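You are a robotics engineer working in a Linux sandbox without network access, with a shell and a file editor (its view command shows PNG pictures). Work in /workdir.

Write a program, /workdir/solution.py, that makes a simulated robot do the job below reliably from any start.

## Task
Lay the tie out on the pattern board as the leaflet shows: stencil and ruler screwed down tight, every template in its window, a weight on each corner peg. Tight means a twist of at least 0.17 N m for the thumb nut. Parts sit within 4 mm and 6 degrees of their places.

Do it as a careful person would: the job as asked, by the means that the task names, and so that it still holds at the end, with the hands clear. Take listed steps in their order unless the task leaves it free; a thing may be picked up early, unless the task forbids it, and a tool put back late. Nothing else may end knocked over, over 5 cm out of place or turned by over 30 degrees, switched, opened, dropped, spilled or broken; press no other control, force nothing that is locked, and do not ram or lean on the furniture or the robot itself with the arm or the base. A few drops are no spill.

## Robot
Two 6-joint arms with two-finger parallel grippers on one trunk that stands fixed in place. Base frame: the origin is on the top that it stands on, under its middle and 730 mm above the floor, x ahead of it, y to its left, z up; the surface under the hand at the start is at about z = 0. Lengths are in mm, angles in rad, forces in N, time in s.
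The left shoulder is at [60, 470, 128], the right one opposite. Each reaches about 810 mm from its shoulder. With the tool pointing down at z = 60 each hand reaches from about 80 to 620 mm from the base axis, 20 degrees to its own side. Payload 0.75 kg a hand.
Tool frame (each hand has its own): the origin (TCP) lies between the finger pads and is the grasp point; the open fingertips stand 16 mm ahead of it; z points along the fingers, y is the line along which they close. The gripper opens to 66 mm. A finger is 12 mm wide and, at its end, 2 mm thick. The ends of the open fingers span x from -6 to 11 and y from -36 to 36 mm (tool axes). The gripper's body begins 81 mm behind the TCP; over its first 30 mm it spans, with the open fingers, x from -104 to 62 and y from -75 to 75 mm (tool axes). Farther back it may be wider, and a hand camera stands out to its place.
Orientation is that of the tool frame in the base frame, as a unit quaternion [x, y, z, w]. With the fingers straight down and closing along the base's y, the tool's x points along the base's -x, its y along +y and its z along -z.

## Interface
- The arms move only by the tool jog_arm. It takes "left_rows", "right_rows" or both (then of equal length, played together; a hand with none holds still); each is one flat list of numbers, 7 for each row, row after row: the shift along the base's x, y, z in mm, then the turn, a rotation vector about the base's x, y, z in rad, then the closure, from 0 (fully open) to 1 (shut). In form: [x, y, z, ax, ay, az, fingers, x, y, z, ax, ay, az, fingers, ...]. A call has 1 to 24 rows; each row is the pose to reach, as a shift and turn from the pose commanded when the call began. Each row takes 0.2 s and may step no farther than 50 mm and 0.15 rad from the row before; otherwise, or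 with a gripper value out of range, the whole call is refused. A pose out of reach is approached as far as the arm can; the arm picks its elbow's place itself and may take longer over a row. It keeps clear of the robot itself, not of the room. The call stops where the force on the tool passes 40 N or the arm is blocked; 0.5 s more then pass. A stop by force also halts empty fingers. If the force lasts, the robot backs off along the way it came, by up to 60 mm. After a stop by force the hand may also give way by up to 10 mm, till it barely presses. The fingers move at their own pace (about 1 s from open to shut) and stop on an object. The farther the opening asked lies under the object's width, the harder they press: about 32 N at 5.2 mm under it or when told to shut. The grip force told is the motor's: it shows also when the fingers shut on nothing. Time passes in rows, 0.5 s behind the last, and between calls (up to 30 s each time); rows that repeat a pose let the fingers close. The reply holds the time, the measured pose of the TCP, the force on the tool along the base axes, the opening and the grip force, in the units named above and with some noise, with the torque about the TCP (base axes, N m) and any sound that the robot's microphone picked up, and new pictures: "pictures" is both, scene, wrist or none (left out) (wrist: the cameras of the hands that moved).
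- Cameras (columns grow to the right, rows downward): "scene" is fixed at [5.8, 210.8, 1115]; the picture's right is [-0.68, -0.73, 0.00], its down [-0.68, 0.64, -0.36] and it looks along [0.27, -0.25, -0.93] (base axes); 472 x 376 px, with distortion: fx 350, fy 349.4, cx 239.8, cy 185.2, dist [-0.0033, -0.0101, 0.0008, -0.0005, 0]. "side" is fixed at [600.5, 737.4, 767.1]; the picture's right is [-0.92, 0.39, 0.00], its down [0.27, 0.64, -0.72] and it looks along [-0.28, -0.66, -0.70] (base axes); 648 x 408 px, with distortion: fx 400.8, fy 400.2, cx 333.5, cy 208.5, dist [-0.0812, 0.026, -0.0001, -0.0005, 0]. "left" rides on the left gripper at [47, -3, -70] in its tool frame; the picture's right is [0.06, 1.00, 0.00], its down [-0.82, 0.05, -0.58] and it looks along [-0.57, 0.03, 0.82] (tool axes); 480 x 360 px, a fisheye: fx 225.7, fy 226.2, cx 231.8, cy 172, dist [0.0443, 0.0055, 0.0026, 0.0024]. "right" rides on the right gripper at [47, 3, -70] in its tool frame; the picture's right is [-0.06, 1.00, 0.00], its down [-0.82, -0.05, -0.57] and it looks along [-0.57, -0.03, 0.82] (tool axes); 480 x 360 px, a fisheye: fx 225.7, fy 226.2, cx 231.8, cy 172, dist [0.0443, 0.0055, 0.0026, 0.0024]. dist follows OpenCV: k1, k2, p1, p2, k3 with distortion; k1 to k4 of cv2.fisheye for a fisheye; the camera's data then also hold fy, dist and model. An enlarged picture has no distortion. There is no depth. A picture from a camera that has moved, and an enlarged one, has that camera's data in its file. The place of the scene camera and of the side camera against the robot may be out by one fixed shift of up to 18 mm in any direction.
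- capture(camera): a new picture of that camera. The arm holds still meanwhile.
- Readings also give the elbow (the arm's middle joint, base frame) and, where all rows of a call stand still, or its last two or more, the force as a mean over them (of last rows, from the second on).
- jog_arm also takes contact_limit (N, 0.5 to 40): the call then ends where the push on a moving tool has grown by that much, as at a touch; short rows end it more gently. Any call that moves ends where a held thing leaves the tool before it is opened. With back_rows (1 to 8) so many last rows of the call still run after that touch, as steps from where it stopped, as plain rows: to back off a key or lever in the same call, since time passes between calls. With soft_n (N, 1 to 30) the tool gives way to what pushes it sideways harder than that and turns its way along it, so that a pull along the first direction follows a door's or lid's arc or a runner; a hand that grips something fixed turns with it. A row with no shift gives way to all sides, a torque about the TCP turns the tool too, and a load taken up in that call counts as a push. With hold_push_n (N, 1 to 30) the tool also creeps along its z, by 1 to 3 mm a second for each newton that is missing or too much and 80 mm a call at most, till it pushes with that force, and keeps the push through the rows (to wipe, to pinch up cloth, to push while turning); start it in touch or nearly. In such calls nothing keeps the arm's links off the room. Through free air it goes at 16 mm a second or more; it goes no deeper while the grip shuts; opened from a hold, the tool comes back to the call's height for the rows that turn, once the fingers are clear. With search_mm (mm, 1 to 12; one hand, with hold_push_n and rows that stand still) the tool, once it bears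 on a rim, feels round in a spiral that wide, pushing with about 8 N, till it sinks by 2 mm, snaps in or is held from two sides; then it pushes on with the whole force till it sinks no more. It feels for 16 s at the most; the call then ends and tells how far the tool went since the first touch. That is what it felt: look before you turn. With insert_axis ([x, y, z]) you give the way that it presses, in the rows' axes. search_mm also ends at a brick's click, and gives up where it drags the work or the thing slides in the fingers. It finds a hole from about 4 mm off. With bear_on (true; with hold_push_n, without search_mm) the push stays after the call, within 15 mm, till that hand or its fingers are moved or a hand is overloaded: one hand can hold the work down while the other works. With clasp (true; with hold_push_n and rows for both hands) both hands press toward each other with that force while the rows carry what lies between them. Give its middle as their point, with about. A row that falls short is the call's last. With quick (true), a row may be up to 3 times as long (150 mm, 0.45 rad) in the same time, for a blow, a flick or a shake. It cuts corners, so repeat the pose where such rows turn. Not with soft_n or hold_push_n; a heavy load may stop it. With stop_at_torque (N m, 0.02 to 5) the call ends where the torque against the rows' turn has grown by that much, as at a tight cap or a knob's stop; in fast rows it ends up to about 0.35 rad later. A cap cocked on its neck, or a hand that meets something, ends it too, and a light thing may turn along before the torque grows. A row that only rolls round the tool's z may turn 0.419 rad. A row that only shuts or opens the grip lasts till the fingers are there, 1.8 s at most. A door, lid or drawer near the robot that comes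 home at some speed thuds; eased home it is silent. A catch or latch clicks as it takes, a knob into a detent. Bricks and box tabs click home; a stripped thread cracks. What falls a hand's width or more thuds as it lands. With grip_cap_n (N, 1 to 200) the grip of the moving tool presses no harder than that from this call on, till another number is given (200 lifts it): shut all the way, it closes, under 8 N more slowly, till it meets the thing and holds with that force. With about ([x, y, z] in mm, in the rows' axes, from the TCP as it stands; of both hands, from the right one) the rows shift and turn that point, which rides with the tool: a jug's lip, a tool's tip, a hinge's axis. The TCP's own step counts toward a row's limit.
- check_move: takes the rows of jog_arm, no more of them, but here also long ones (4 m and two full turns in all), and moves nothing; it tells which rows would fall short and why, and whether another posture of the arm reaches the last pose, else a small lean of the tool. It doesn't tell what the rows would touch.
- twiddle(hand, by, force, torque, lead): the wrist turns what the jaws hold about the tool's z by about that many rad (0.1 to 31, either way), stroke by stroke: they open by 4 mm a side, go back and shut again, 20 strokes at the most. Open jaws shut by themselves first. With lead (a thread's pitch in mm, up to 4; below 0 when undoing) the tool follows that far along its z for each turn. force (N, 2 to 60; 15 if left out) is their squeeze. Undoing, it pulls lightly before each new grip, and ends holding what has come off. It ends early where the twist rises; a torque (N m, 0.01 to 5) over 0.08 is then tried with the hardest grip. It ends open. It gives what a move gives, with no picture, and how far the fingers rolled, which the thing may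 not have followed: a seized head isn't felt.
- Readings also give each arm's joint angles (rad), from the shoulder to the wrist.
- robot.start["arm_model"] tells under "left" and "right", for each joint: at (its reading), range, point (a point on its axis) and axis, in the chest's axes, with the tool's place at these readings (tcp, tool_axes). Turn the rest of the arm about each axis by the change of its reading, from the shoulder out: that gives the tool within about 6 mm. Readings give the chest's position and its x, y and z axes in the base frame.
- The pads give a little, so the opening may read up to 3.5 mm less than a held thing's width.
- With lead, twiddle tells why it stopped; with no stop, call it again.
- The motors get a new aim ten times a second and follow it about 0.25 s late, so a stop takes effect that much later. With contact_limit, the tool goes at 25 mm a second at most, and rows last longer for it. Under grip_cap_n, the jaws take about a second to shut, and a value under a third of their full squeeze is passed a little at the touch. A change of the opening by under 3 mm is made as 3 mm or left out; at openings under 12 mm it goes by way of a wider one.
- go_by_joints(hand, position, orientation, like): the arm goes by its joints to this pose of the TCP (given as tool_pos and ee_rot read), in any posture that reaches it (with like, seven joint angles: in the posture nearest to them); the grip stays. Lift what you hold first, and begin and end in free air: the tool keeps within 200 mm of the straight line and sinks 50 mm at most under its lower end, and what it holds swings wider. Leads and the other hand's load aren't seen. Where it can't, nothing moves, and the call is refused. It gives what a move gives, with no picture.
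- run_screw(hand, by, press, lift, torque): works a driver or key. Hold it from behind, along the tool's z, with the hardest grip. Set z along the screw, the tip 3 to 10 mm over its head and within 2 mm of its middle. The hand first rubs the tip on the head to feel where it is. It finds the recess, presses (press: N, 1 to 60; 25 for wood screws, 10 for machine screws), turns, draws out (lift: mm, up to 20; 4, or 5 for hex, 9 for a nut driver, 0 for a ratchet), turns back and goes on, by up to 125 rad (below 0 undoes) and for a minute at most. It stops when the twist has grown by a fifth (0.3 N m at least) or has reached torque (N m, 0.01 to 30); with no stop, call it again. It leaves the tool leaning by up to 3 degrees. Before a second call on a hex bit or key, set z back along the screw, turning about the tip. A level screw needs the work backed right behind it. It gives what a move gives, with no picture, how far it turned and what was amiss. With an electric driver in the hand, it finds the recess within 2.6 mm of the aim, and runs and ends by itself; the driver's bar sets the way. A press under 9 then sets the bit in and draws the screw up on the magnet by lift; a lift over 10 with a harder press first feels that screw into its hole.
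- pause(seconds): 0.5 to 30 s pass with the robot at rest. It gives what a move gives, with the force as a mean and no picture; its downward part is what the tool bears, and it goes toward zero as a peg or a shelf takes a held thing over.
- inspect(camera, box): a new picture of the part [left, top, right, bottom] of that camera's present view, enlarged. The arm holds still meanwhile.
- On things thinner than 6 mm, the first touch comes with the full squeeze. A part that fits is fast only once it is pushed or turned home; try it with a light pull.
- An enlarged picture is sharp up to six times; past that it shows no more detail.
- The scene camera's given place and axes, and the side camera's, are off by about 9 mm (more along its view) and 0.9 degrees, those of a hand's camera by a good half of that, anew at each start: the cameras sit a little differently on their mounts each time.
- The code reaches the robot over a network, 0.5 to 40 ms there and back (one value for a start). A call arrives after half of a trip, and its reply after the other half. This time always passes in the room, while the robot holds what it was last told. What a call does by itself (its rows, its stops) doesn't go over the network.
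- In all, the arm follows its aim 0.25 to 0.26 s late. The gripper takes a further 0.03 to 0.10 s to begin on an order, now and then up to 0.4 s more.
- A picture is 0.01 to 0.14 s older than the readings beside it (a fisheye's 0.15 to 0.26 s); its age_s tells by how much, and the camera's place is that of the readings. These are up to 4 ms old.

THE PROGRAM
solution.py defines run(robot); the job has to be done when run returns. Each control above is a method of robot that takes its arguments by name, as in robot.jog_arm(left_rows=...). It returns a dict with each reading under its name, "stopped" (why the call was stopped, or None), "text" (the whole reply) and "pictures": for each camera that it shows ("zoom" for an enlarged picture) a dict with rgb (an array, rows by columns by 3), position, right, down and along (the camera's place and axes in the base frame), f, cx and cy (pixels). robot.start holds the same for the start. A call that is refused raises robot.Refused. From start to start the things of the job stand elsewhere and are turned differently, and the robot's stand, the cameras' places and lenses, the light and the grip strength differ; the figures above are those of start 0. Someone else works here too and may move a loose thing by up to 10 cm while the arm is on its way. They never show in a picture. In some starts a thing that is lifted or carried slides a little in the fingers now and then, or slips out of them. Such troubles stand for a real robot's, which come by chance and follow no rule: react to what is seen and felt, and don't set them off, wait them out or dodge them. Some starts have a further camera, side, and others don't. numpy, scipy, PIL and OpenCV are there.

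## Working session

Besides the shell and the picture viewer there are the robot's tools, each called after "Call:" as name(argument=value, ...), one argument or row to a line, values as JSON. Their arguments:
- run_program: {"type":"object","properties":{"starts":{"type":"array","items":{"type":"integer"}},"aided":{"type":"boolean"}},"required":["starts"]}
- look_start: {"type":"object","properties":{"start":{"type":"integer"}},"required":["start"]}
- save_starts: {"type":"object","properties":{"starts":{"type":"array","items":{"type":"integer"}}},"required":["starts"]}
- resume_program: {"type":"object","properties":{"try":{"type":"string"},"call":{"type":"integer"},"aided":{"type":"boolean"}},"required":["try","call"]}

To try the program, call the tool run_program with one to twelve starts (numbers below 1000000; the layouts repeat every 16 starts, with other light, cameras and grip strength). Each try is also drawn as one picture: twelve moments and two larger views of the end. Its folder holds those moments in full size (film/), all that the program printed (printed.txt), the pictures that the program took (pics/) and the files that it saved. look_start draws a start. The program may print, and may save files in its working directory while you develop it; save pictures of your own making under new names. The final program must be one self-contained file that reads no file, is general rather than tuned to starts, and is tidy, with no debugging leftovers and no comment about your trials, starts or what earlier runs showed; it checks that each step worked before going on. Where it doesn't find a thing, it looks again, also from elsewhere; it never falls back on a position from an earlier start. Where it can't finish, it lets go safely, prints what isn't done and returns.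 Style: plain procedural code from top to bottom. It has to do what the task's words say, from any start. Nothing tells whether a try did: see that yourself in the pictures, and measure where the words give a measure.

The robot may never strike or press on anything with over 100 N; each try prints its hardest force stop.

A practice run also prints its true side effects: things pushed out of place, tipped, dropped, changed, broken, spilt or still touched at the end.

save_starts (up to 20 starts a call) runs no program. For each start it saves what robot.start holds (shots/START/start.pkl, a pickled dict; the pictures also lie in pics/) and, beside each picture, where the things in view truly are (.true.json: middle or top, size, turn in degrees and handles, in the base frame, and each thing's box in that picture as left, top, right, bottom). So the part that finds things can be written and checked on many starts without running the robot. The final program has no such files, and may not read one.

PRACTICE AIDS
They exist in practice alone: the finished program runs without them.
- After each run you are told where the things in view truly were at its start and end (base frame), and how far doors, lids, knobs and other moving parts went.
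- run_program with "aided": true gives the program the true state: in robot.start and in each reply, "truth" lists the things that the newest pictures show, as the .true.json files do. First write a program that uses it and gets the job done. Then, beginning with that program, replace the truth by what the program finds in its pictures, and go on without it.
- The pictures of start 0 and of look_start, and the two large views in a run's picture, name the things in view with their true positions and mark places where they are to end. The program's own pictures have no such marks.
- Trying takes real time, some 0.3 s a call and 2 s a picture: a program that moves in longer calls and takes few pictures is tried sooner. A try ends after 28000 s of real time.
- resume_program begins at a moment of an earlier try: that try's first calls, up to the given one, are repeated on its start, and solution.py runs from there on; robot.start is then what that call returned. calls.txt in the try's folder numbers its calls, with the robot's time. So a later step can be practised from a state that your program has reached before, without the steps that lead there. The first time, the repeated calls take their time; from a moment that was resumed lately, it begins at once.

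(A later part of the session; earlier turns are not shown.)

```bash
cd /workdir; cat dev/p1_vision.py
```

```text
"""Lays the tie out on the pattern board in the leaflet's order.

Every part is found by fitting its edges in the pictures. The board also serves to calibrate the arms, and each part
is brought to its place by what the hand's camera sees. Lengths are in mm, poses are 4 x 4 matrices.
"""
from contextlib import suppress
from itertools import product
from types import SimpleNamespace

import cv2
import numpy as np
from numpy.linalg import inv, norm
from scipy.spatial import ConvexHull
from scipy.spatial.transform import Rotation

# ---------------------------------------------------------------- geometry

EX, EY, EZ = np.eye(3)


def unit(v):
    v = np.asarray(v, float)
    return v / (norm(v, axis=-1, keepdims=True) + 1e-12)


def turn(vector):
    return Rotation.from_rotvec(vector).as_matrix()


def turn_of(matrix):
    return Rotation.from_matrix(matrix[:3, :3]).as_rotvec()


def squared(axes):
    u, _, v = np.linalg.svd(np.array(axes, float).T)
    return u @ v


def frame(place=(0, 0, 0), axes=np.eye(3)):
    pose = np.eye(4)
    pose[:3, :3], pose[:3, 3] = axes, place
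    return pose


def flat(x, y, z, yaw=0.0):
    return frame((x, y, z), turn(EZ * yaw))


def carried(pose, points):
    return np.asarray(points, float) @ pose[:3, :3].T + pose[:3, 3]


def yaw_of(pose):
    return np.arctan2(pose[1, 0] - pose[0, 1], pose[0, 0] + pose[1, 1])


def tilt_of(pose):
    return np.arccos(np.clip(pose[2, 2], -1, 1))


def wrapped(angle):
    return (angle + np.pi) % (2 * np.pi) - np.pi


def screw(twist):
    """The motion of a twist (shift, turn), or of many."""
    v, w = twist[..., :3], twist[..., 3:]
    a = norm(w, axis=-1, keepdims=True) + 1e-5
    wv = np.cross(w, v)
    pose = np.zeros(twist.shape[:-1] + (4, 4))
    pose[..., :3, :3] = turn(w)
    pose[..., :3, 3] = v + (1 - np.cos(a)) / a ** 2 * wv + (a - np.sin(a)) / a ** 3 * np.cross(w, wv)
    pose[..., 3, 3] = 1
    return pose


def twist_of(pose):
    w, p = turn_of(pose), pose[:3, 3]
    a = norm(w) + 1e-4
    wp = np.cross(w, p)
    return np.r_[p - wp / 2 + (1 - a / 2 / np.tan(a / 2)) / a ** 2 * np.cross(w, wp), w]


def adjoint(pose):
    """Takes twists from the axes of a pose into those in which the pose is given."""
    axes = pose[:3, :3]
    return np.block([[axes, np.cross(pose[:3, 3], axes.T).T], [np.zeros((3, 3)), axes]])


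def doubt(pose, shift, degrees):
    """The covariance of a pose that may be off by so much along and about its own axes."""
    root = adjoint(pose) * np.r_[np.ones(3) * shift, np.ones(3) * np.radians(degrees)]
    return root @ root.T


def clipped(polygon, normal, level):
    kept = []
    for a, b in zip(polygon, np.roll(polygon, -1, 0)):
        s, t = a @ normal - level, b @ normal - level
        if s <= 0:
            kept.append(a)
        if s * t < 0:
            kept.append(a + (b - a) * s / (s - t))
    return np.array(kept)


def outward(polygon):
    """The side normals of an anticlockwise polygon."""
    sides = np.roll(polygon, -1, 0) - polygon
    return unit(np.c_[sides[:, 1], -sides[:, 0]])


def inset(polygon, gap):
    normals = outward(polygon)
    levels = (normals * polygon).sum(1) - gap
    return np.array([np.linalg.solve(normals[[i - 1, i]], levels[[i - 1, i]]) for i in range(len(polygon))])


def centroid(polygon):
    following = np.roll(polygon, -1, 0)
    areas = polygon[:, 0] * following[:, 1] - polygon[:, 1] * following[:, 0]
    return (polygon + following).T @ areas / 3 / areas.sum()


def rectangle(half_x, half_y, x=0.0, y=0.0):
    return np.array([(1, 1), (-1, 1), (-1, -1), (1, -1)]) * [half_x, half_y] + [x, y]


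def circle(radius, x=0.0, y=0.0, sides=28):
    angles = np.arange(sides) * 2 * np.pi / sides
    return np.c_[x + radius * np.cos(angles), y + radius * np.sin(angles)]


def raised(polygon, *heights):
    return np.vstack([np.c_[polygon, np.full(len(polygon), z)] for z in heights])


# ---------------------------------------------------------------- shapes: edge samples and the bodies that hide them

SHARP, SMOOTH, PRINTED = range(3)
SAMPLE_KEYS = ('point', 'along', 'face', 'other', 'radius', 'kind', 'tint', 'body')


def edge(a, b, face, other, tint, spacing, kind=SHARP, radius=0.0, body=-1):
    """Samples on the edge from a to b between two faces. A rounded edge is kept as the axis of its rounding."""
    a, b, face, other = (np.array(v, float) for v in (a, b, face, other))
    length = norm(b - a)
    count = max(1, int(round(length / spacing)))
    margin = min(0.45, (0.6 + 1.2 * radius) / length)
    steps = margin + (1 - 2 * margin) * (np.arange(count) + 0.5) / count
    points = a + steps[:, None] * (b - a) - radius * (face + other) / (1 + max(face @ other, -0.7))
    values = (unit(b - a), face, other, radius, kind, tint, body)
    shape = {key: np.array([value] * count) for key, value in zip(SAMPLE_KEYS[1:], values)}
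    return dict(shape, point=points, hulls=[], plates=[])


def joined(*shapes):
    whole = {key: np.concatenate([shape[key] for shape in shapes]) for key in SAMPLE_KEYS}
    firsts = np.cumsum([0] + [len(shape['hulls']) for shape in shapes])
    whole['body'] = np.concatenate([np.where(s['body'] < 0, -1, s['body'] + n) for s, n in zip(shapes, firsts)])
    whole['hulls'] = [hull for shape in shapes for hull in shape['hulls']]
    whole['plates'] = [plate for shape in shapes for plate in shape['plates']]
    return whole


def placed(shape, pose):
    moved = dict(shape, point=carried(pose, shape['point']))
    for key in ('along', 'face', 'other'):
        moved[key] = shape[key] @ pose[:3, :3].T
    back = inv(pose)
    moved['hulls'] = [planes @ back for planes in shape['hulls']]
    moved['plates'] = [(into @ back, mask, thickness) for into, mask, thickness in shape['plates']]
    return moved


def only(shape, keep):
    return dict(shape, **{key: shape[key][keep] for key in SAMPLE_KEYS})


def blind(shape):
    """The shape as a thing that hides others but isn't looked for."""
    return only(shape, slice(0))


def solid(corners, tint, spacing, radius=0.0):
    hull = ConvexHull(corners)
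    edges = []
    for i, triangle in enumerate(hull.simplices):
        for k, j in enumerate(hull.neighbors[i]):
            face, other = hull.equations[i, :3], hull.equations[j, :3]
            if j > i and face @ other < 0.9999:
                a, b = corners[np.delete(triangle, k)]
                edges.append(edge(a, b, face, other, tint, spacing, SMOOTH if face @ other > 0.6 else SHARP, radius, 0))
    return dict(joined(*edges), hulls=[np.unique(hull.equations.round(5), axis=0)])


def plate(rim, holes, thickness, tint, spacing):
    """A plate with holes whose underside lies at z = 0."""
    edges = []
    mask = np.zeros((1200, 1200), np.uint8)
    for polygon, sign in [(rim, 1)] + [(hole, -1) for hole in holes]:
        cv2.fillPoly(mask, [np.round((polygon * 4 + 600) * 16).astype(np.int32)], int(sign > 0), shift=4)
        for a, b, normal in zip(polygon, np.roll(polygon, -1, 0), outward(polygon) * sign):
            step = spacing if sign > 0 else spacing / 2
            edges.append(edge([*a, thickness], [*b, thickness], EZ, [*normal, 0], tint, step))
            edges.append(edge([*a, 0], [*b, 0], -EZ, [*normal, 0], tint, step))
    return dict(joined(*edges), plates=[(np.eye(4), cv2.erode(mask, np.ones((3, 3))), thickness)])


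def printed(points, z, tint, spacing, closed=True):
    pairs = list(zip(points, np.roll(points, -1, 0)))[:None if closed else -1]
    return joined(*[edge([*a, z], [*b, z], EZ, EZ, tint, spacing, PRINTED) for a, b in pairs])


def crossed(shape, eye, ends, own=None):
    """Which of the sight lines from the eye to these points pass through the shape."""
    hit = np.zeros(len(ends), bool)
    for number, planes in enumerate(shape['hulls']):
        start, slope = planes[:, :3] @ eye + planes[:, 3], (ends - eye) @ planes[:, :3].T
        with np.errstate(divide='ignore', invalid='ignore'):
            cut = -start / slope
        enters, leaves = np.where(slope < 0, cut, 0).max(1), np.where(slope >= 0, cut, 0.999).min(1)
        hit |= (enters < np.minimum(leaves, 0.999)) & (True if own is None else own != number)
    for into, mask, thickness in shape['plates']:
        start, slope = carried(into, eye), (ends - eye) @ into[:3, :3].T
        for z in (0, thickness):
            cut = (z - start[2]) / (slope[:, 2] + 1e-9)
            cell = np.clip(np.round((start[:2] + cut[:, None] * slope[:, :2]) * 4 + 600), 0, 1199).astype(int)
            hit |= (cut > 0) & (cut < 0.999) & (mask[cell[:, 1], cell[:, 0]] > 0)
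    return hit


# ---------------------------------------------------------------- the parts

MAT_TOP, BOARD_TOP, STENCIL_THICK, RULER_THICK = 9.0, 24.8, 4.0, 5.0
NUT_WIDTH = 24.7
STUD_HIGH, PEG_HIGH, NUT_HIGH, NUT_SEAT, WEIGHT_THICK, HANDLE_TOP = 21.2, 13.2, 15.0, 9.0, 5.0, 24.0
BOARD_HALF = (110.0, 190.0)
STUDS = [(-63.0, 95.0), (-63.0, -95.0)]
PEGS = [(75.0, 158.0), (75.0, -158.0), (-75.0, 158.0), (-75.0, -158.0)]
TIE_AXIS = np.array([22.0, 0.0])
TIE = np.array([(21, 100), (-21, 100), (-12, 64), (-31, -66), (0, -103), (31, -66), (12, 64)], float)
COLLAR = np.array([(27, 103), (19.5, 72), (54, 58), (43, 100)])
CUT = np.array([0.45, 1.0])
STENCIL_HANDLE = (-21.0, 0.0)
NUT_HEAD, NUT_COLLAR = raised(circle(12.43), 5, NUT_HIGH), raised(circle(7), 0, 5)
PAD_X, TIP = 3.1, 17.8


def blade(upper, lower):
    return clipped(clipped(TIE[2:], CUT, upper), -CUT, -lower)


WINDOWS = {name: polygon + TIE_AXIS for name, polygon in {
    'red': TIE[[0, 1, 2, 6]], 'blue': blade(200, 24), 'yellow': blade(24, -15), 'purple': blade(-15, -54),
    'orange': blade(-54, -200), 'teal': COLLAR, 'pink': (COLLAR * [-1, 1])[::-1]}.items()}
OPENINGS = [TIE + TIE_AXIS, WINDOWS['teal'], WINDOWS['pink']]


def template_shape(colour):
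    window = WINDOWS[colour]
    return joined(solid(raised(inset(window, 0.52) - centroid(window), 0, 8), colour, 1.5, 0.8),
                  solid(raised(rectangle(6.95, 4.95), 4, HANDLE_TOP), colour, 0.8, 1.0))


def board_shape():
    slab = solid(raised(rectangle(*BOARD_HALF), -15, 0), 'pale', 5.0, 0.5)
    pegs = [solid(np.vstack([raised(circle(8, *at), 0, PEG_HIGH - 3), raised(circle(5.6, *at), PEG_HIGH)]), 'wood', 3.0)
            for at in PEGS]
    studs = [blind(solid(raised(circle(3.3, *at, sides=8), 0, STUD_HIGH), 'steel', 9.0)) for at in STUDS]
    cuts = [WINDOWS['red'][2:], WINDOWS['yellow'][[0, -1]], WINDOWS['purple'][[0, -1]], WINDOWS['orange'][[0, -1]],
            np.array([(0, 100), (0, -188)]) + TIE_AXIS]
    lines = [printed(polygon, 0, 'ink', 4.0) for polygon in OPENINGS] + [printed(c, 0, 'ink', 4.0, False) for c in cuts]
    return joined(only(slab, slab['point'][:, 2] > -1), *pegs, *studs, *lines)


def stencil_shape():
    holes = [circle(3.4, *at, sides=12) for at in STUDS]
    handle = solid(raised(rectangle(6, 16, *STENCIL_HANDLE), 2, HANDLE_TOP), 'green', 9.0, 1.0)
    return joined(plate(rectangle(88, 120), OPENINGS + holes, STENCIL_THICK, 'green', 5.0), blind(handle))


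def ruler_shape():
    holes = [circle(3.4, 0, y, sides=12) for _, y in STUDS]
    stripe = plate(rectangle(15, 113), [rectangle(12, 110)], 0.02, 'stripe', 4.0)
    return joined(plate(rectangle(22.5, 120), holes, RULER_THICK, 'pale', 5.0), placed(stripe, frame(EZ * RULER_THICK)))


def nut_shape():
    bore = plate(circle(12.3), [circle(3.25, sides=12)], NUT_HIGH, 'brass', 2.0)
    bore = only(dict(bore, plates=[]), norm(bore['point'][:, :2], axis=1) < 5)
    return joined(solid(NUT_HEAD, 'brass', 1.5), solid(NUT_COLLAR, 'brass', 1.5), bore)


def finger_shape(opening):
    """The outlines of both fingers in the tool frame, and their bodies with a little to spare."""
    pieces = []
    for side in (-1, 1):
        def at(*points):
            return (np.array(points, float) + [PAD_X, opening / 2, 0]) * [1, side, 1] + EZ * (TIP - 16)
        near, far, far_end, outer, outer_end = at((4.9, 0, 16), (-4.9, 0, 16), (-27.2, 6.2, -45), (4.9, 1.8, 16), (14.2, 22, -30))
        pieces.append(edge(near, far, -side * EY, EZ, 'dark', 1.0))
        pieces.append(edge(far, far_end, -side * EY, -EX + 0.37 * EZ, 'dark', 2.0))
        pieces.append(edge(outer, outer_end, EX + 0.2 * EZ, side * EY + 0.44 * EZ, 'dark', 1.5))
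        blade_ = at((5.6, -0.7, 16.6), (-5.6, -0.7, 16.6), (5.6, 2.6, 16.6), (-5.6, 2.6, 16.6),
                    (-34, 7, -62), (22, 7, -62), (22, 37, -62), (-34, 37, -62))
        root = at(*[(x, y, z) for x, z in ((13, -36), (21, -43), (25, -55), (22, -80), (-20, -80)) for y in (6, 45)])
        pieces += [blind(solid(blade_, 'dark', 50.0)), blind(solid(root, 'dark', 50.0))]
    return joined(*pieces)


SHAPES = {colour: template_shape(colour) for colour in WINDOWS}
SHAPES.update(board=board_shape(), stencil=stencil_shape(), ruler=ruler_shape(), nut=nut_shape(),
              weight=plate(circle(24.8), [circle(9, sides=16)], WEIGHT_THICK, 'steel', 2.5))
SHAPES['fallen nut'] = SHAPES['nut']
SHAPES['nut'] = only(SHAPES['nut'], SHAPES['nut']['point'][:, 2] > NUT_HIGH - 0.1)

# ---------------------------------------------------------------- pictures

# Hue, its tolerance, and the least and greatest strength, in the plane of log(red / green) and log(blue / green).
TINTS = {'blue': (123, 24, 0.27, 9), 'purple': (58, 17, 0.3, 9), 'pink': (25, 15, 0.24, 9), 'red': (-4, 15, 0.5, 9),
         'orange': (-47, 15, 0.56, 9), 'yellow': (-80, 13, 0.58, 9), 'brass': (-75, 16, 0.62, 9),
         'teal': (177, 28, 0.28, 9), 'green': (-128, 30, 0.125, 0.7), 'stripe': (-115, 25, 0.3, 9),
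         'wood': (-58, 22, 0.2, 1.0)}
NO_FIT = {'told': np.zeros((6, 6)), 'share': 0.0, 'count': 0, 'merit': 0.0}


def ramp(value, middle, width):
    return np.clip(0.5 + (value - middle) / width, 0, 1)


def likeness(rgb, tint):
    """How well white-balanced colours agree with a tint, from 0 to 1."""
    level = rgb.mean(-1)
    if tint == 'dark':
        return 1 - ramp(level, 85, 70)
    logs = np.log(np.maximum(rgb, 0) + 8)
    a, b = logs[..., 0] - logs[..., 1], logs[..., 2] - logs[..., 1]
    strength = np.hypot(a, b)
    if tint in ('pale', 'steel', 'ink'):
        return (1 - ramp(strength, 0.19, 0.1)) * ramp(level, 105 if tint == 'pale' else 75, 70)
    hue, tolerance, least, most = TINTS[tint]
    off = np.abs(wrapped(np.arctan2(b, a) - np.radians(hue)))
    return ((1 - ramp(np.degrees(off), tolerance, 0.6 * tolerance)) * ramp(strength, least, 0.5 * least)
            * (1 - ramp(strength, most, 0.3 * most)) * ramp(level, 14, 12))


def white_of(rgb):
    """The colour cast of a picture, from its bright and nearly neutral pixels."""
    logs = np.log(cv2.blur(rgb, (3, 3))[::3, ::3].reshape(-1, 3) + 8.0)
    cast = (logs - logs[:, 1:2])[(logs[:, 1] > 4.8) & (logs.max(1) < 5.52)]
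    cast = cast[np.abs(cast - [0.08, 0, -0.06]).max(1) < 0.16]
    return np.exp(np.median(cast, 0) if len(cast) > 50 else [0.08, 0, -0.06]).astype(np.float32)


def read_pose(picture):
    return frame(picture['position'], squared([picture['right'], picture['down'], picture['along']]))


def prepared(picture, white, blockers=()):
    """A picture ready for fitting. The blockers are shapes in the camera's axes that may hide what is looked for."""
    image = cv2.GaussianBlur(picture['rgb'].astype(np.float32) / white, (0, 0), 0.7)
    return dict(picture, image=image, blockers=list(blockers), maps={})


def project(view, points):
    x, y, z = points[..., 0], points[..., 1], points[..., 2]
    if view.get('model') == 'fisheye':
        k, r = view['dist'], np.hypot(x, y) + 1e-9
        angle = np.arctan2(r, z)
        square = np.minimum(angle ** 2, 2.5)
        scale = angle * (1 + square * (k[0] + square * (k[1] + square * (k[2] + square * k[3])))) / r
    else:
        scale = 1 / np.maximum(z, 1e-3)
        if view.get('model') == 'radial':
            square = np.minimum((x * x + y * y) * scale ** 2, 2.0)
            scale = scale * (1 + square * (view['dist'][0] + square * view['dist'][1]))
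    return np.stack([view['f'] * x * scale + view['cx'], view.get('fy', view['f']) * y * scale + view['cy']], -1)


def sight(view, pixels):
    """The directions in which pixels look, in the camera's axes."""
    wanted = (np.asarray(pixels, float) - [view['cx'], view['cy']]) / view['f']
    guess = wanted.copy()
    for _ in range(8):
        r = norm(guess, axis=-1, keepdims=True) + 1e-9
        angle = r if view.get('model') == 'fisheye' else np.arctan(r)
        rays = np.concatenate([np.sin(angle) * guess / r, np.cos(angle)], -1)
        guess = guess + 0.85 * (wanted - (project(view, rays) - [view['cx'], view['cy']]) / view['f'])
    return rays


def inside(view, pixels, margin=5):
    rows, columns = view['image'].shape[:2]
    x, y = pixels[..., 0], pixels[..., 1]
    within = (x > margin) & (x < columns - 1 - margin) & (y > margin) & (y < rows - 1 - margin)
    if view.get('model') == 'fisheye':
        within &= np.hypot(x - view['cx'], y - view['cy']) < 1.08 * view['f'] - margin
    return within


def sampled(image, pixels):
    pixels = np.clip(pixels, -9, 4000).astype(np.float32)
    return cv2.remap(image, pixels[..., 0], pixels[..., 1], cv2.INTER_LINEAR)


def outline(view, shape, pose, most=700):
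    """The edge samples that the camera can see of a shape at this pose (in the camera's axes)."""
    eye = inv(pose)[:3, 3]
    back = unit(eye - shape['point'])
    front, other = (shape['face'] * back).sum(1), (shape['other'] * back).sum(1)
    rim = (front > 0) != (other > 0)
    slant = np.where(rim, np.maximum(front, other), np.minimum(front, other))
    glossy = np.isin(shape['tint'], ['brass', *WINDOWS])
    keep = rim | (shape['kind'] != SMOOTH) & (slant > np.where(glossy, 0, 0.17))
    keep &= inside(view, project(view, carried(pose, shape['point'])))
    part, back, rim, mirror = only(shape, keep), back[keep], rim[keep], (glossy * (1 - ramp(slant, 0.5, 0.3)))[keep]
    between = unit(part['face'] + part['other'])
    across = unit(np.cross(part['along'], back))
    across *= np.where((across * between).sum(1, keepdims=True) < 0, -1, 1)
    points = part['point'] + part['radius'][:, None] * np.where(rim[:, None], across, between)
    seen = carried(pose, points)
    free = ~crossed(shape, eye, points + 0.3 * back, part['body'])
    for blocker in view['blockers']:
        free &= ~crossed(blocker, np.zeros(3), seen * 0.995)
    chosen = np.flatnonzero(free)
    chosen = chosen[np.linspace(0, len(chosen) - 1, min(most, len(chosen))).astype(int)]
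    seen, pixels = seen[chosen], project(view, seen[chosen])
    tangent = unit(project(view, seen + 0.05 * part['along'][chosen] @ pose[:3, :3].T) - pixels)
    normal = np.c_[tangent[:, 1], -tangent[:, 0]]
    beside = project(view, seen + 0.05 * across[chosen] @ pose[:3, :3].T) - pixels
    normal *= np.where((normal * beside).sum(1, keepdims=True) < 0, -1, 1)
    return {'point': seen, 'pixel': pixels, 'normal': normal, 'tint': part['tint'][chosen], 'rim': rim[chosen],
            'mirror': mirror[chosen],
            'printed': part['kind'][chosen] == PRINTED, 'handle': (part['body'][chosen] == 1) & np.isin(part['tint'][chosen], list(WINDOWS))}


def edge_candidates(view, line, reach):
    """For each sample, the places along its normal where the picture has an edge, and how well each suits it."""
    steps = np.arange(-reach - 4, reach + 4.1, 1.0)
    tangent = np.c_[-line['normal'][:, 1], line['normal'][:, 0]]
    track = line['pixel'][:, None] + steps[:, None] * line['normal'][:, None]
    rgb = sum(sampled(view['image'], track + shift * tangent[:, None]) for shift in (-1.2, 0, 1.2)) / 3
    level = rgb[..., :2].mean(-1)

    def at(values, shift):
        return values[:, 3 + shift:values.shape[1] - 3 + shift]

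    ridge = (at(level, -2) + at(level, 2)) / 2 - at(level, 0)
    power = np.where(line['printed'][:, None], ridge, norm(at(rgb, 1) - at(rgb, -1), axis=-1))
    suits = np.zeros_like(power)
    for tint in np.unique(line['tint']):
        rows = line['tint'] == tint
        like, tone = likeness(rgb[rows], tint), level[rows]
        within, beyond = np.maximum(at(like, -2), at(like, -3)), np.minimum(at(like, 2), at(like, 3))
        lighter = ramp(at(tone, -2) - at(tone, 2), 0, 8)
        if tint == 'ink':
            fit = np.minimum(at(like, -3), at(like, 3)) * ramp(np.minimum(at(tone, -3), at(tone, 3)) - at(tone, 0), 2, 3)
        elif tint == 'dark':
            fit = within * (1 - lighter)
        elif tint == 'pale':
            fit = within * (0.3 + 0.7 * lighter)
        elif tint == 'steel':
            fit = np.maximum(within, beyond)
        elif tint == 'brass':
            fit = np.maximum(within, beyond) - 0.5 * np.minimum(within, beyond)
        else:
            mirror = line['mirror'][rows, None]
            fit = np.where(line['rim'][rows, None], (within + 0.6 * mirror * (1 - within)) * (1 - 0.85 * beyond),
                           within * (0.4 * beyond + 0.8 * mirror * (1 - beyond)))
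        suits[rows] = fit
    left, middle, right = power[:, :-2], power[:, 1:-1], power[:, 2:]
    peak = (middle > left) & (middle >= right) & (middle > 2)
    offsets = steps[4:-4] + np.clip(0.5 * (left - right) / np.minimum(left - 2 * middle + right, -1e-6), -1, 1)
    enough = np.where(line['printed'][:, None], 5.0, 16.0)
    return offsets, peak * suits[:, 1:-1] * middle ** 2 / (middle ** 2 + enough ** 2) * inside(view, track[:, 4:-4], 3)


def fit(view, shape, pose, spread, reach=8, start=None):
    """Fits a shape to a picture, from an expected pose in the camera's axes and its covariance.

    Gives the pose, what the picture tells of it (an information matrix), the share of the outline that is matched,
    and the number of matched samples.
    """
    expected, firmness = pose, inv(spread)
    pose = pose if start is None else start
    result = dict(NO_FIT, pose=pose)
    for span in [r for r in (40, 24, 14, 8) if r < reach * 0.8] * (reach > 8) + [5, 4][reach < 6:] + [3]:
        span = reach if result['count'] == 0 else span
        line = outline(view, shape, pose)
        if len(line['point']) < 8:
            return dict(NO_FIT, pose=pose)
        offsets, merit = edge_candidates(view, line, span)
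        slope = np.stack([((project(view, line['point'] + 0.02 * e) - line['pixel']) * line['normal']).sum(1) / 0.02
                          for e in np.eye(3)], -1)
        slope = np.c_[slope, np.cross(line['point'], slope)]
        strayed, step, rows = twist_of(pose @ inv(expected)), np.zeros(6), np.arange(len(slope))
        grain = max(1.0, 0.2 * view['f'] / norm(line['point'], axis=1).mean())
        worth = min(1.0, 60 / len(rows)) / (0.5 * grain) ** 2
        for width in np.geomspace(max(span * 0.6, grain), max(span * 0.15, 0.7 * grain), 6):
            pull = merit * np.exp(-0.5 * ((offsets - (slope @ step)[:, None]) / width) ** 2)
            best = pull.argmax(1)
            weight = pull[rows, best]
            told = worth * (slope.T * weight) @ slope
            step = np.linalg.solve(told + firmness, worth * slope.T @ (weight * offsets[rows, best]) - firmness @ strayed)
        pose = screw(step) @ pose
        matched = (merit * (np.abs(offsets - (slope @ step)[:, None]) < 1.5 * grain)).max(1) > 0.3
        telling = (line['rim'] | line['printed'] | np.isin(line['tint'], ('brass', 'steel'))) & ~line['handle']
        result = {'pose': pose, 'told': told, 'count': max(1, int(matched.sum())),
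                  'share': matched[telling].sum() / max(8, telling.sum()), 'merit': weight.mean()}
    return result


def tint_map(view, tint, blur):
    """Slopes of a picture's likeness to a tint; for ink, the closeness of a thin dark line."""
    if (tint, 0) not in view['maps']:
        like = likeness(view['image'], tint)
        if tint == 'ink':
            level = view['image'][..., :2].mean(-1)
            dip = cv2.morphologyEx(level, cv2.MORPH_BLACKHAT, np.ones((5, 5)))
            like = ramp(dip, 12, 14) * cv2.erode(cv2.dilate(like, np.ones((5, 5))), np.ones((9, 9)))
        view['maps'][tint, 0] = like.astype(np.float32)
    if blur and (tint, blur) not in view['maps']:
        soft = cv2.GaussianBlur(view['maps'][tint, 0], (0, 0), blur) * blur
        view['maps'][tint, blur] = soft if tint == 'ink' else np.dstack(np.gradient(soft)[::-1]) * 2.5
    return view['maps'][tint, blur]


def agreement(view, line, motions, blur):
    """How well an outline lies on the picture's edges after each of many motions."""
    pixels = project(view, line['point'] @ motions[:, :3, :3].transpose(0, 2, 1) + motions[:, None, :3, 3])
    total = np.zeros(len(motions))
    for tint in np.unique(line['tint']):
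        rows = (line['tint'] == tint) & (line['rim'] | (tint == 'ink'))
        if rows.any():
            values = sampled(tint_map(view, tint, blur), pixels[:, rows])
            total += (np.minimum(values, 0.6) if tint == 'ink' else -(values * line['normal'][rows]).sum(-1)).sum(1)
    return total


def search(view, shape, pose, spread, tries=3):
    """Like fit, for a pose that may be far off: tries many poses and narrows them down before fitting."""
    random = np.random.default_rng(0)
    line = outline(view, shape, pose, 160)
    if len(line['point']) < 8:
        return dict(NO_FIT, pose=pose)
    root = np.linalg.cholesky(spread + 1e-12 * np.eye(6))
    kept = np.zeros((1, 6))
    for count, scale, blur in ((6000, 1.2, 7), (2500, 0.35, 4), (2000, 0.15, 2)):
        trial = kept[random.integers(len(kept), size=count)] + scale * random.normal(size=(count, 6))
        motions = screw(trial @ root.T)
        score = agreement(view, line, motions, blur) - 0.002 * len(line['point']) * (trial ** 2).sum(1)
        order = np.argsort(-score)[:40]
        kept = trial[order]
    fits = [fit(view, shape, pose, spread, 8, motions[i] @ pose) for i in order[[0, 4, 15, 30][:tries]]]
    return max(fits, key=lambda found: found['share'] * np.sqrt(found['count']))
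```

```bash
cd /workdir; cat dev/p2_arm.py
```

```text
# ---------------------------------------------------------------- the arms

JOINTS = [0, 1, 3, 4, 5, 6]
DOWN = frame(axes=np.diag([-1.0, 1.0, -1.0]))
WRIST, REACH, WIDEST = (0.0, 0.0, -200.0), 594.0, 66.0
JUMP = np.array([4, 7, 7, 7, 10, 8]) / 1000  # the least that a stuck joint moves
SHOULDER = np.eye(6)[1]


class Dropped(Exception):
    """The held part has left the fingers."""


def new_arm(robot, hand):
    """An arm's model. The right arm's joints are counted so that they turn as the left arm's do."""
    model, chest = robot.start['arm_model'][hand], np.array(robot.start['chest position'], float)
    points = np.array(model['point'])[JOINTS] + chest
    side = np.sign(points[1, 1])
    signs = np.array([side, 1, 1, side, 1, side])
    axes = unit(np.array(model['axis'])[JOINTS]) * signs[:, None]
    arm = SimpleNamespace(robot=robot, hand=hand, side=side, signs=signs, shoulder=points[1],
                          twists=np.c_[np.cross(points, axes), axes], zero=np.array(model['at'])[JOINTS] * signs,
                          home=frame(model['tcp'] + chest, squared(model['tool_axes'])),
                          limits=np.sort(np.array(model['range'])[JOINTS] * signs[:, None]), offsets=np.zeros(6),
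                          sag=np.array([0, 13, 10, 0, 0, 0]) / 1000, closure=0.0, held=None, lens=robot.start['pictures'][hand])
    note(arm, robot.start)
    guess_command(arm)
    arm.white = white_of(arm.lens['rgb'])
    arm.mount = arm.given_mount = inv(arm.pose) @ read_pose(arm.lens)
    return arm


def chain(arm, angles):
    """The tool's pose at these joint angles, and the twist that each joint gives it."""
    pose, columns = np.eye(4), []
    for twist, motion in zip(arm.twists, screw(arm.twists * (angles - arm.zero)[:, None])):
        columns.append(adjoint(pose) @ twist)
        pose = pose @ motion
    return pose @ arm.home, np.array(columns).T


def solved(arm, pose, angles):
    """The joint angles near these that give this pose."""
    for _ in range(25):
        reached, jacobian = chain(arm, angles)
        step = np.linalg.lstsq(jacobian, twist_of(pose @ inv(reached)), rcond=1e-7)[0]
        angles = angles + step * min(1, 0.4 / (np.abs(step).max() + 1e-12))
        if np.abs(step).max() < 1e-4:
            break
    return angles


def bearing(arm, point):
    return np.arctan2(point[1] - arm.shoulder[1], point[0] - arm.shoulder[0])


def posture(arm, pose):
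    """The joint angles for a pose of the tool, or None where the arm can't take it with some room to spare."""
    wrist = carried(pose, WRIST)
    if not 160 < norm(wrist - arm.shoulder) < REACH:
        return None
    way = bearing(arm, wrist)
    angles = solved(arm, pose, np.array([-way, 0.2, 1.6, 0.0, 1.3, wrapped(yaw_of(pose @ DOWN) - way)]))
    read = angles - arm.offsets
    within = np.all(read > arm.limits[:, 0] + 0.1) and np.all(read < arm.limits[:, 1] - 0.1)
    if within and abs(read[3]) < 1.3 and read[4] > 0.25 and np.abs(chain(arm, angles)[0] - pose).max() < 0.01:
        return angles
    return None


def note(arm, reply):
    """Takes over a reply's readings. The pose reads finer than the joints, so the angles are taken from it."""
    hand = arm.hand
    read = frame(reply[hand + '_tool_pos'], Rotation.from_quat(reply[hand + '_ee_rot']).as_matrix())
    arm.angles = solved(arm, read, np.array(reply[hand + '_joint angles'])[JOINTS] * arm.signs)
    arm.pose = chain(arm, arm.angles + arm.offsets)[0]
    arm.opening = reply[hand + '_gripper_width']
    return reply


def play(arm):
    """How far each joint's aim has to lead before friction lets it follow."""
    return np.array([5, 8.5 + 7 * arm.angles[1], 7, 2, 2, 5.5]) / 1000


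def command_for(arm, aim):
    """The pose to command so that the joints, which sag under the arm's weight, come to this aim."""
    return chain(arm, aim - arm.sag - SHOULDER * 0.014 * aim[1])[0]


def guess_command(arm):
    arm.aim, arm.command, arm.adrift = arm.angles, command_for(arm, arm.angles), True


def fix_command(arm):
    """Makes the commanded pose known again after the start or a stop. The hand has to be in free air."""
    if arm.adrift:
        guess_command(arm)
        orientation = Rotation.from_matrix(arm.command[:3, :3]).as_quat().tolist()
        with suppress(arm.robot.Refused):
            note(arm, arm.robot.go_by_joints(hand=arm.hand, position=arm.command[:3, 3].tolist(), orientation=orientation,
                                             like=np.insert(arm.angles * arm.signs, 2, 0).tolist()))
            arm.adrift = False


def jog(arm, aims, **options):
    """Sends the joints' aims, row by row. Rows count from the pose last commanded, so that one is kept track of."""
    path = [arm.aim]
    for aim in aims:
        before, after = command_for(arm, path[-1]), command_for(arm, aim)
        most = 0.41 if len(path) > 1 and np.array_equal(aim[:5], path[-1][:5]) else 0.14
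        steps = int(max(norm((after - before)[:3, 3]) / 45, norm(turn_of(after @ inv(before))) / most))
        path += [*np.linspace(path[-1], aim, steps + 2)[1:]]
    for first in range(1, len(path), 24):
        rows = []
        for aim in path[first:first + 24]:
            pose = command_for(arm, aim)
            rows += [*(pose - arm.command)[:3, 3], *turn_of(pose @ inv(arm.command)), arm.closure]
        reply = note(arm, arm.robot.jog_arm(**{arm.hand + '_rows': [float(value) for value in rows]}, **options))
        arm.aim, arm.command = aim, pose
        if reply['stopped'] or 'out of reach' in reply['text']:
            guess_command(arm)
            break
    if arm.held and (arm.opening < 3 or 'left the tool' in (reply['stopped'] or '')):
        raise Dropped
    return reply


def learn(arm, overshoot):
    arm.sag, arm.aim = arm.sag + overshoot, arm.aim + overshoot


def route(arm, pose, step):
    """Joint angles, as they read, along a way to a pose that bends round the shoulder."""
    start, end = arm.angles + arm.offsets, posture(arm, pose)
    if end is None or norm((pose - arm.pose)[:3]) < 10 and norm(turn_of(pose @ inv(arm.pose))) < 0.3:
        end = solved(arm, pose, start)
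    ends = np.array([(norm(p[:2] - arm.shoulder[:2]), bearing(arm, p), p[2]) for p in (arm.pose[:3, 3], pose[:3, 3])])
    length = norm((ends[1] - ends[0]) * [1, ends[:, 0].max(), 1])
    spin = max(norm(turn_of(pose @ inv(arm.pose))), abs((end - start) @ [-1, 0, 0, 0, 0, 1]), np.abs(end - start).max())
    count = int(max(length / step, spin / 0.1)) + 1
    path = []
    for share in np.arange(1, count + 1) / count:
        angles = start + share * (end - start)
        radius, way, z = ends[0] + share * (ends[1] - ends[0])
        place = (arm.shoulder[0] + radius * np.cos(way), arm.shoulder[1] + radius * np.sin(way), z)
        path.append(solved(arm, frame(place, chain(arm, angles)[0][:3, :3]), angles) - arm.offsets)


def move(arm, pose, step=30.0, **options):
    """Moves the tool to a pose, each joint's aim leading by its play."""
    path = route(arm, pose, step)
    way = np.diff(np.vstack([arm.angles, path]), axis=0)
    aims = path + play(arm) * np.clip(way * len(path) / 0.008, -1, 1)
    reply = jog(arm, np.vstack([aims, aims[-1:]]), **options)
    if not reply['stopped']:
        learn(arm, 0.4 * np.clip(arm.angles - path[-1], -0.02, 0.02))
    return reply


def miss(arm, pose):
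    """How far the tool is from a pose: sideways, in height, in yaw and in tilt."""
    shift, spin = (pose - arm.pose)[:3, 3], np.degrees(turn_of(pose @ inv(arm.pose)))
    return np.array([norm(shift[:2]), abs(shift[2]), abs(spin[2]), norm(spin[:2])])


def settle(arm, pose, within=(1.2, 1.5, 1.5, 1.5), tries=8):
    """Closes in on a pose. The joints stick and then jump, so only those are driven that promise to help."""
    if norm((pose - arm.pose)[:3, 3]) > 9 or max(miss(arm, pose)[2:]) > 3:
        move(arm, pose)
    scale = 1 / np.array([within[0], within[0], within[1], *np.radians([within[3], within[3], within[2]])])
    for _ in range(tries):
        if np.all(miss(arm, pose) < within):
            return True
        jacobian = scale[:, None] * adjoint(frame(-arm.pose[:3, 3])) @ chain(arm, arm.angles + arm.offsets)[1]
        error = scale * np.r_[(pose - arm.pose)[:3, 3], turn_of(pose @ inv(arm.pose))]
        choices = []
        for number in range(1, 64):
            columns = jacobian * (number >> np.arange(6) & 1)
            steps = np.linalg.solve(columns.T @ columns + 100 * np.eye(6), columns.T @ error)
            choices.append((norm(error - columns @ steps) ** 2 + norm(columns * 0.0022) ** 2, number, steps))
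        steps = np.clip(min(choices)[2], -0.06, 0.06)
        start, way = arm.angles, np.sign(steps)
        back = start - way * (np.abs(steps) < JUMP) * (JUMP + play(arm))
        if jog(arm, [back] * int(np.any(back != start)) + [start + steps + way * play(arm)] * 2)['stopped']:
            break
        learn(arm, 0.4 * np.clip(arm.angles - start - steps, -0.02, 0.02))
    return bool(np.all(miss(arm, pose) < within))


def set_fingers(arm, opening, **options):
    arm.closure = float(np.clip(1 - opening / WIDEST, 0, 1))
    return jog(arm, [arm.aim] * 3, **options)


def pointing(x, y, z, yaw, lean=(0.0, 0.0)):
    """A pose of the tool that points down, or leans by a turn about a level axis."""
    return frame((x, y, z), turn([*lean, 0]) @ turn(EZ * yaw)) @ DOWN


def rest(arm):
    move(arm, pointing(arm.shoulder[0] + 250, arm.shoulder[1], 230, 0))
    fix_command(arm)


def look(arm, at=None, radius=0.0):
    """A picture of the hand's camera, enlarged round a point if one is given."""
    eye = arm.pose @ arm.mount
    if at is None:
        picture = arm.robot.capture(camera=arm.hand)['pictures'][arm.hand]
    else:
        point = carried(inv(eye), at)
        half = np.clip(arm.lens['f'] * radius / norm(point), 40, 150)
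        middle = np.clip(project(arm.lens, point), half, np.array(arm.lens['rgb'].shape[1::-1]) - half)
        box = [int(value) for value in (*(middle - half), *(middle + half))]
        picture = arm.robot.inspect(camera=arm.hand, box=box)['pictures']['zoom']
    return dict(prepared(picture, arm.white, [placed(finger_shape(arm.opening), inv(arm.mount))]), eye=eye)


# ---------------------------------------------------------------- calibration

# What may be off: the board's pose; then for each arm its joints' zeros and its camera's mount.
BOARD_DOUBT = np.r_[20, 20, 0.3, np.radians([0.1, 0.1, 2])]
ARM_DOUBT = np.r_[np.radians([1.2, 1, 1, 3, 2, 3]), 6, 6, 11, np.radians([0.6, 0.6, 0.6])]


def expected(job, arm, angles):
    """Where the hand's camera should see the board (without angles: its fingers), and how that varies with the errors."""
    slope, first = np.zeros((6, 30)), 6 if arm.side > 0 else 18
    slope[:, first + 6:first + 12] = -np.eye(6)
    if angles is None:
        return inv(arm.mount), slope
    tool, jacobian = chain(arm, angles + arm.offsets)
    back = inv(tool @ arm.mount)
    slope[:, :6], slope[:, first:first + 6] = adjoint(back @ job.board), -adjoint(back) @ jacobian
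    return back @ job.board, slope


def adjust(job):
    """Finds the errors that explain all sightings best."""
    for _ in range(3):
        normal = np.diag(np.r_[BOARD_DOUBT, ARM_DOUBT, ARM_DOUBT] ** -2)
        pull = -normal @ job.errors
        for arm, angles, seen, firmness in job.sightings:
            pose, slope = expected(job, arm, angles)
            off = twist_of(seen @ inv(pose))
            strain = off @ inv(inv(firmness) + slope @ job.spread @ slope.T) @ off
            weighted = slope.T @ firmness / (1 + strain / 30)
            normal, pull = normal + weighted @ slope, pull + weighted @ off
        job.errors = job.errors + np.linalg.solve(normal, pull)
        job.board = job.first_board @ screw(job.errors[:6])
        for arm, errors in zip(job.arms, job.errors[6:].reshape(2, 12)):
            arm.offsets, arm.mount = errors[:6], arm.given_mount @ screw(errors[6:])
            arm.pose = chain(arm, arm.angles + arm.offsets)[0]
    job.spread = inv(normal)


def take_sighting(job, arm, of_fingers=False):
    view, angles = look(arm), None if of_fingers else arm.angles
    pose, slope = expected(job, arm, angles)
    slack = doubt(inv(arm.mount), 0.3, 0.4 if of_fingers else 0.1)
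    spread = 2 * slope @ job.spread @ slope.T + 9 * slack
    if of_fingers:
        found = search(dict(view, blockers=[]), dict(finger_shape(arm.opening), hulls=[]), pose, spread)
    else:
        found = search(view, SHAPES['board'], pose, spread)
    if found['share'] > 0.62 and found['count'] > 40:
        job.sightings.append((arm, angles, found['pose'], inv(inv(found['told'] + inv(100 * spread)) + slack)))
        adjust(job)
        return True
    return False


def over_board(job, arm, x, y, z, roll, out=0.0, aside=0.0):
    """A pose over the arm's half of the board, rolled and leaning against the way in which the arm reaches."""
    place = carried(job.board, (x, arm.side * y, z))
    way = bearing(arm, place)
    return pointing(*place, way + arm.side * roll, (turn(EZ * way) @ [aside, -out, 0])[:2])


def calibrate(job, arm):
    """Finds the camera's mount from the fingers against the white board, and the joints' zeros from views of it."""
    good = 0
    for y, roll, opening in ((90, 0.0, 66), (110, -0.4, 40), (100, 0.3, 54), (120, -0.2, 30)):
        if good < 2:
            move(arm, over_board(job, arm, -50, y, 70, roll))
            set_fingers(arm, opening)
            good += take_sighting(job, arm, of_fingers=True)
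    set_fingers(arm, WIDEST)
    views = 0
    for stand in ((-50, 100, 130, 0, 0, 0), (-40, 110, 90, -1.3, 0, 0), (-20, 90, 80, -2.4, 0, 0), (-10, 20, 140, -2.2, 0.5, 0),
                  (-60, 150, 200, -0.6, -0.1, 0.25), (-20, 0, 110, 0, 0.5, -0.3), (-90, 170, 90, 0.2, -0.2, 0),
                  (-80, 60, 160, 1.0, 0.2, 0.3), (-40, 60, 80, 1.3, 0.1, -0.2), (10, 70, 70, 2.4, 0.1, 0),
                  (20, 130, 100, 1.9, 0.3, 0), (-60, 40, 70, 0.8, 0, 0)):
        pose = over_board(job, arm, *stand)
        if posture(arm, pose) is not None:
            move(arm, pose)
            set_fingers(arm, WIDEST)
            views += take_sighting(job, arm)
    rest(arm)
    return good > 0 and views >= 5
```

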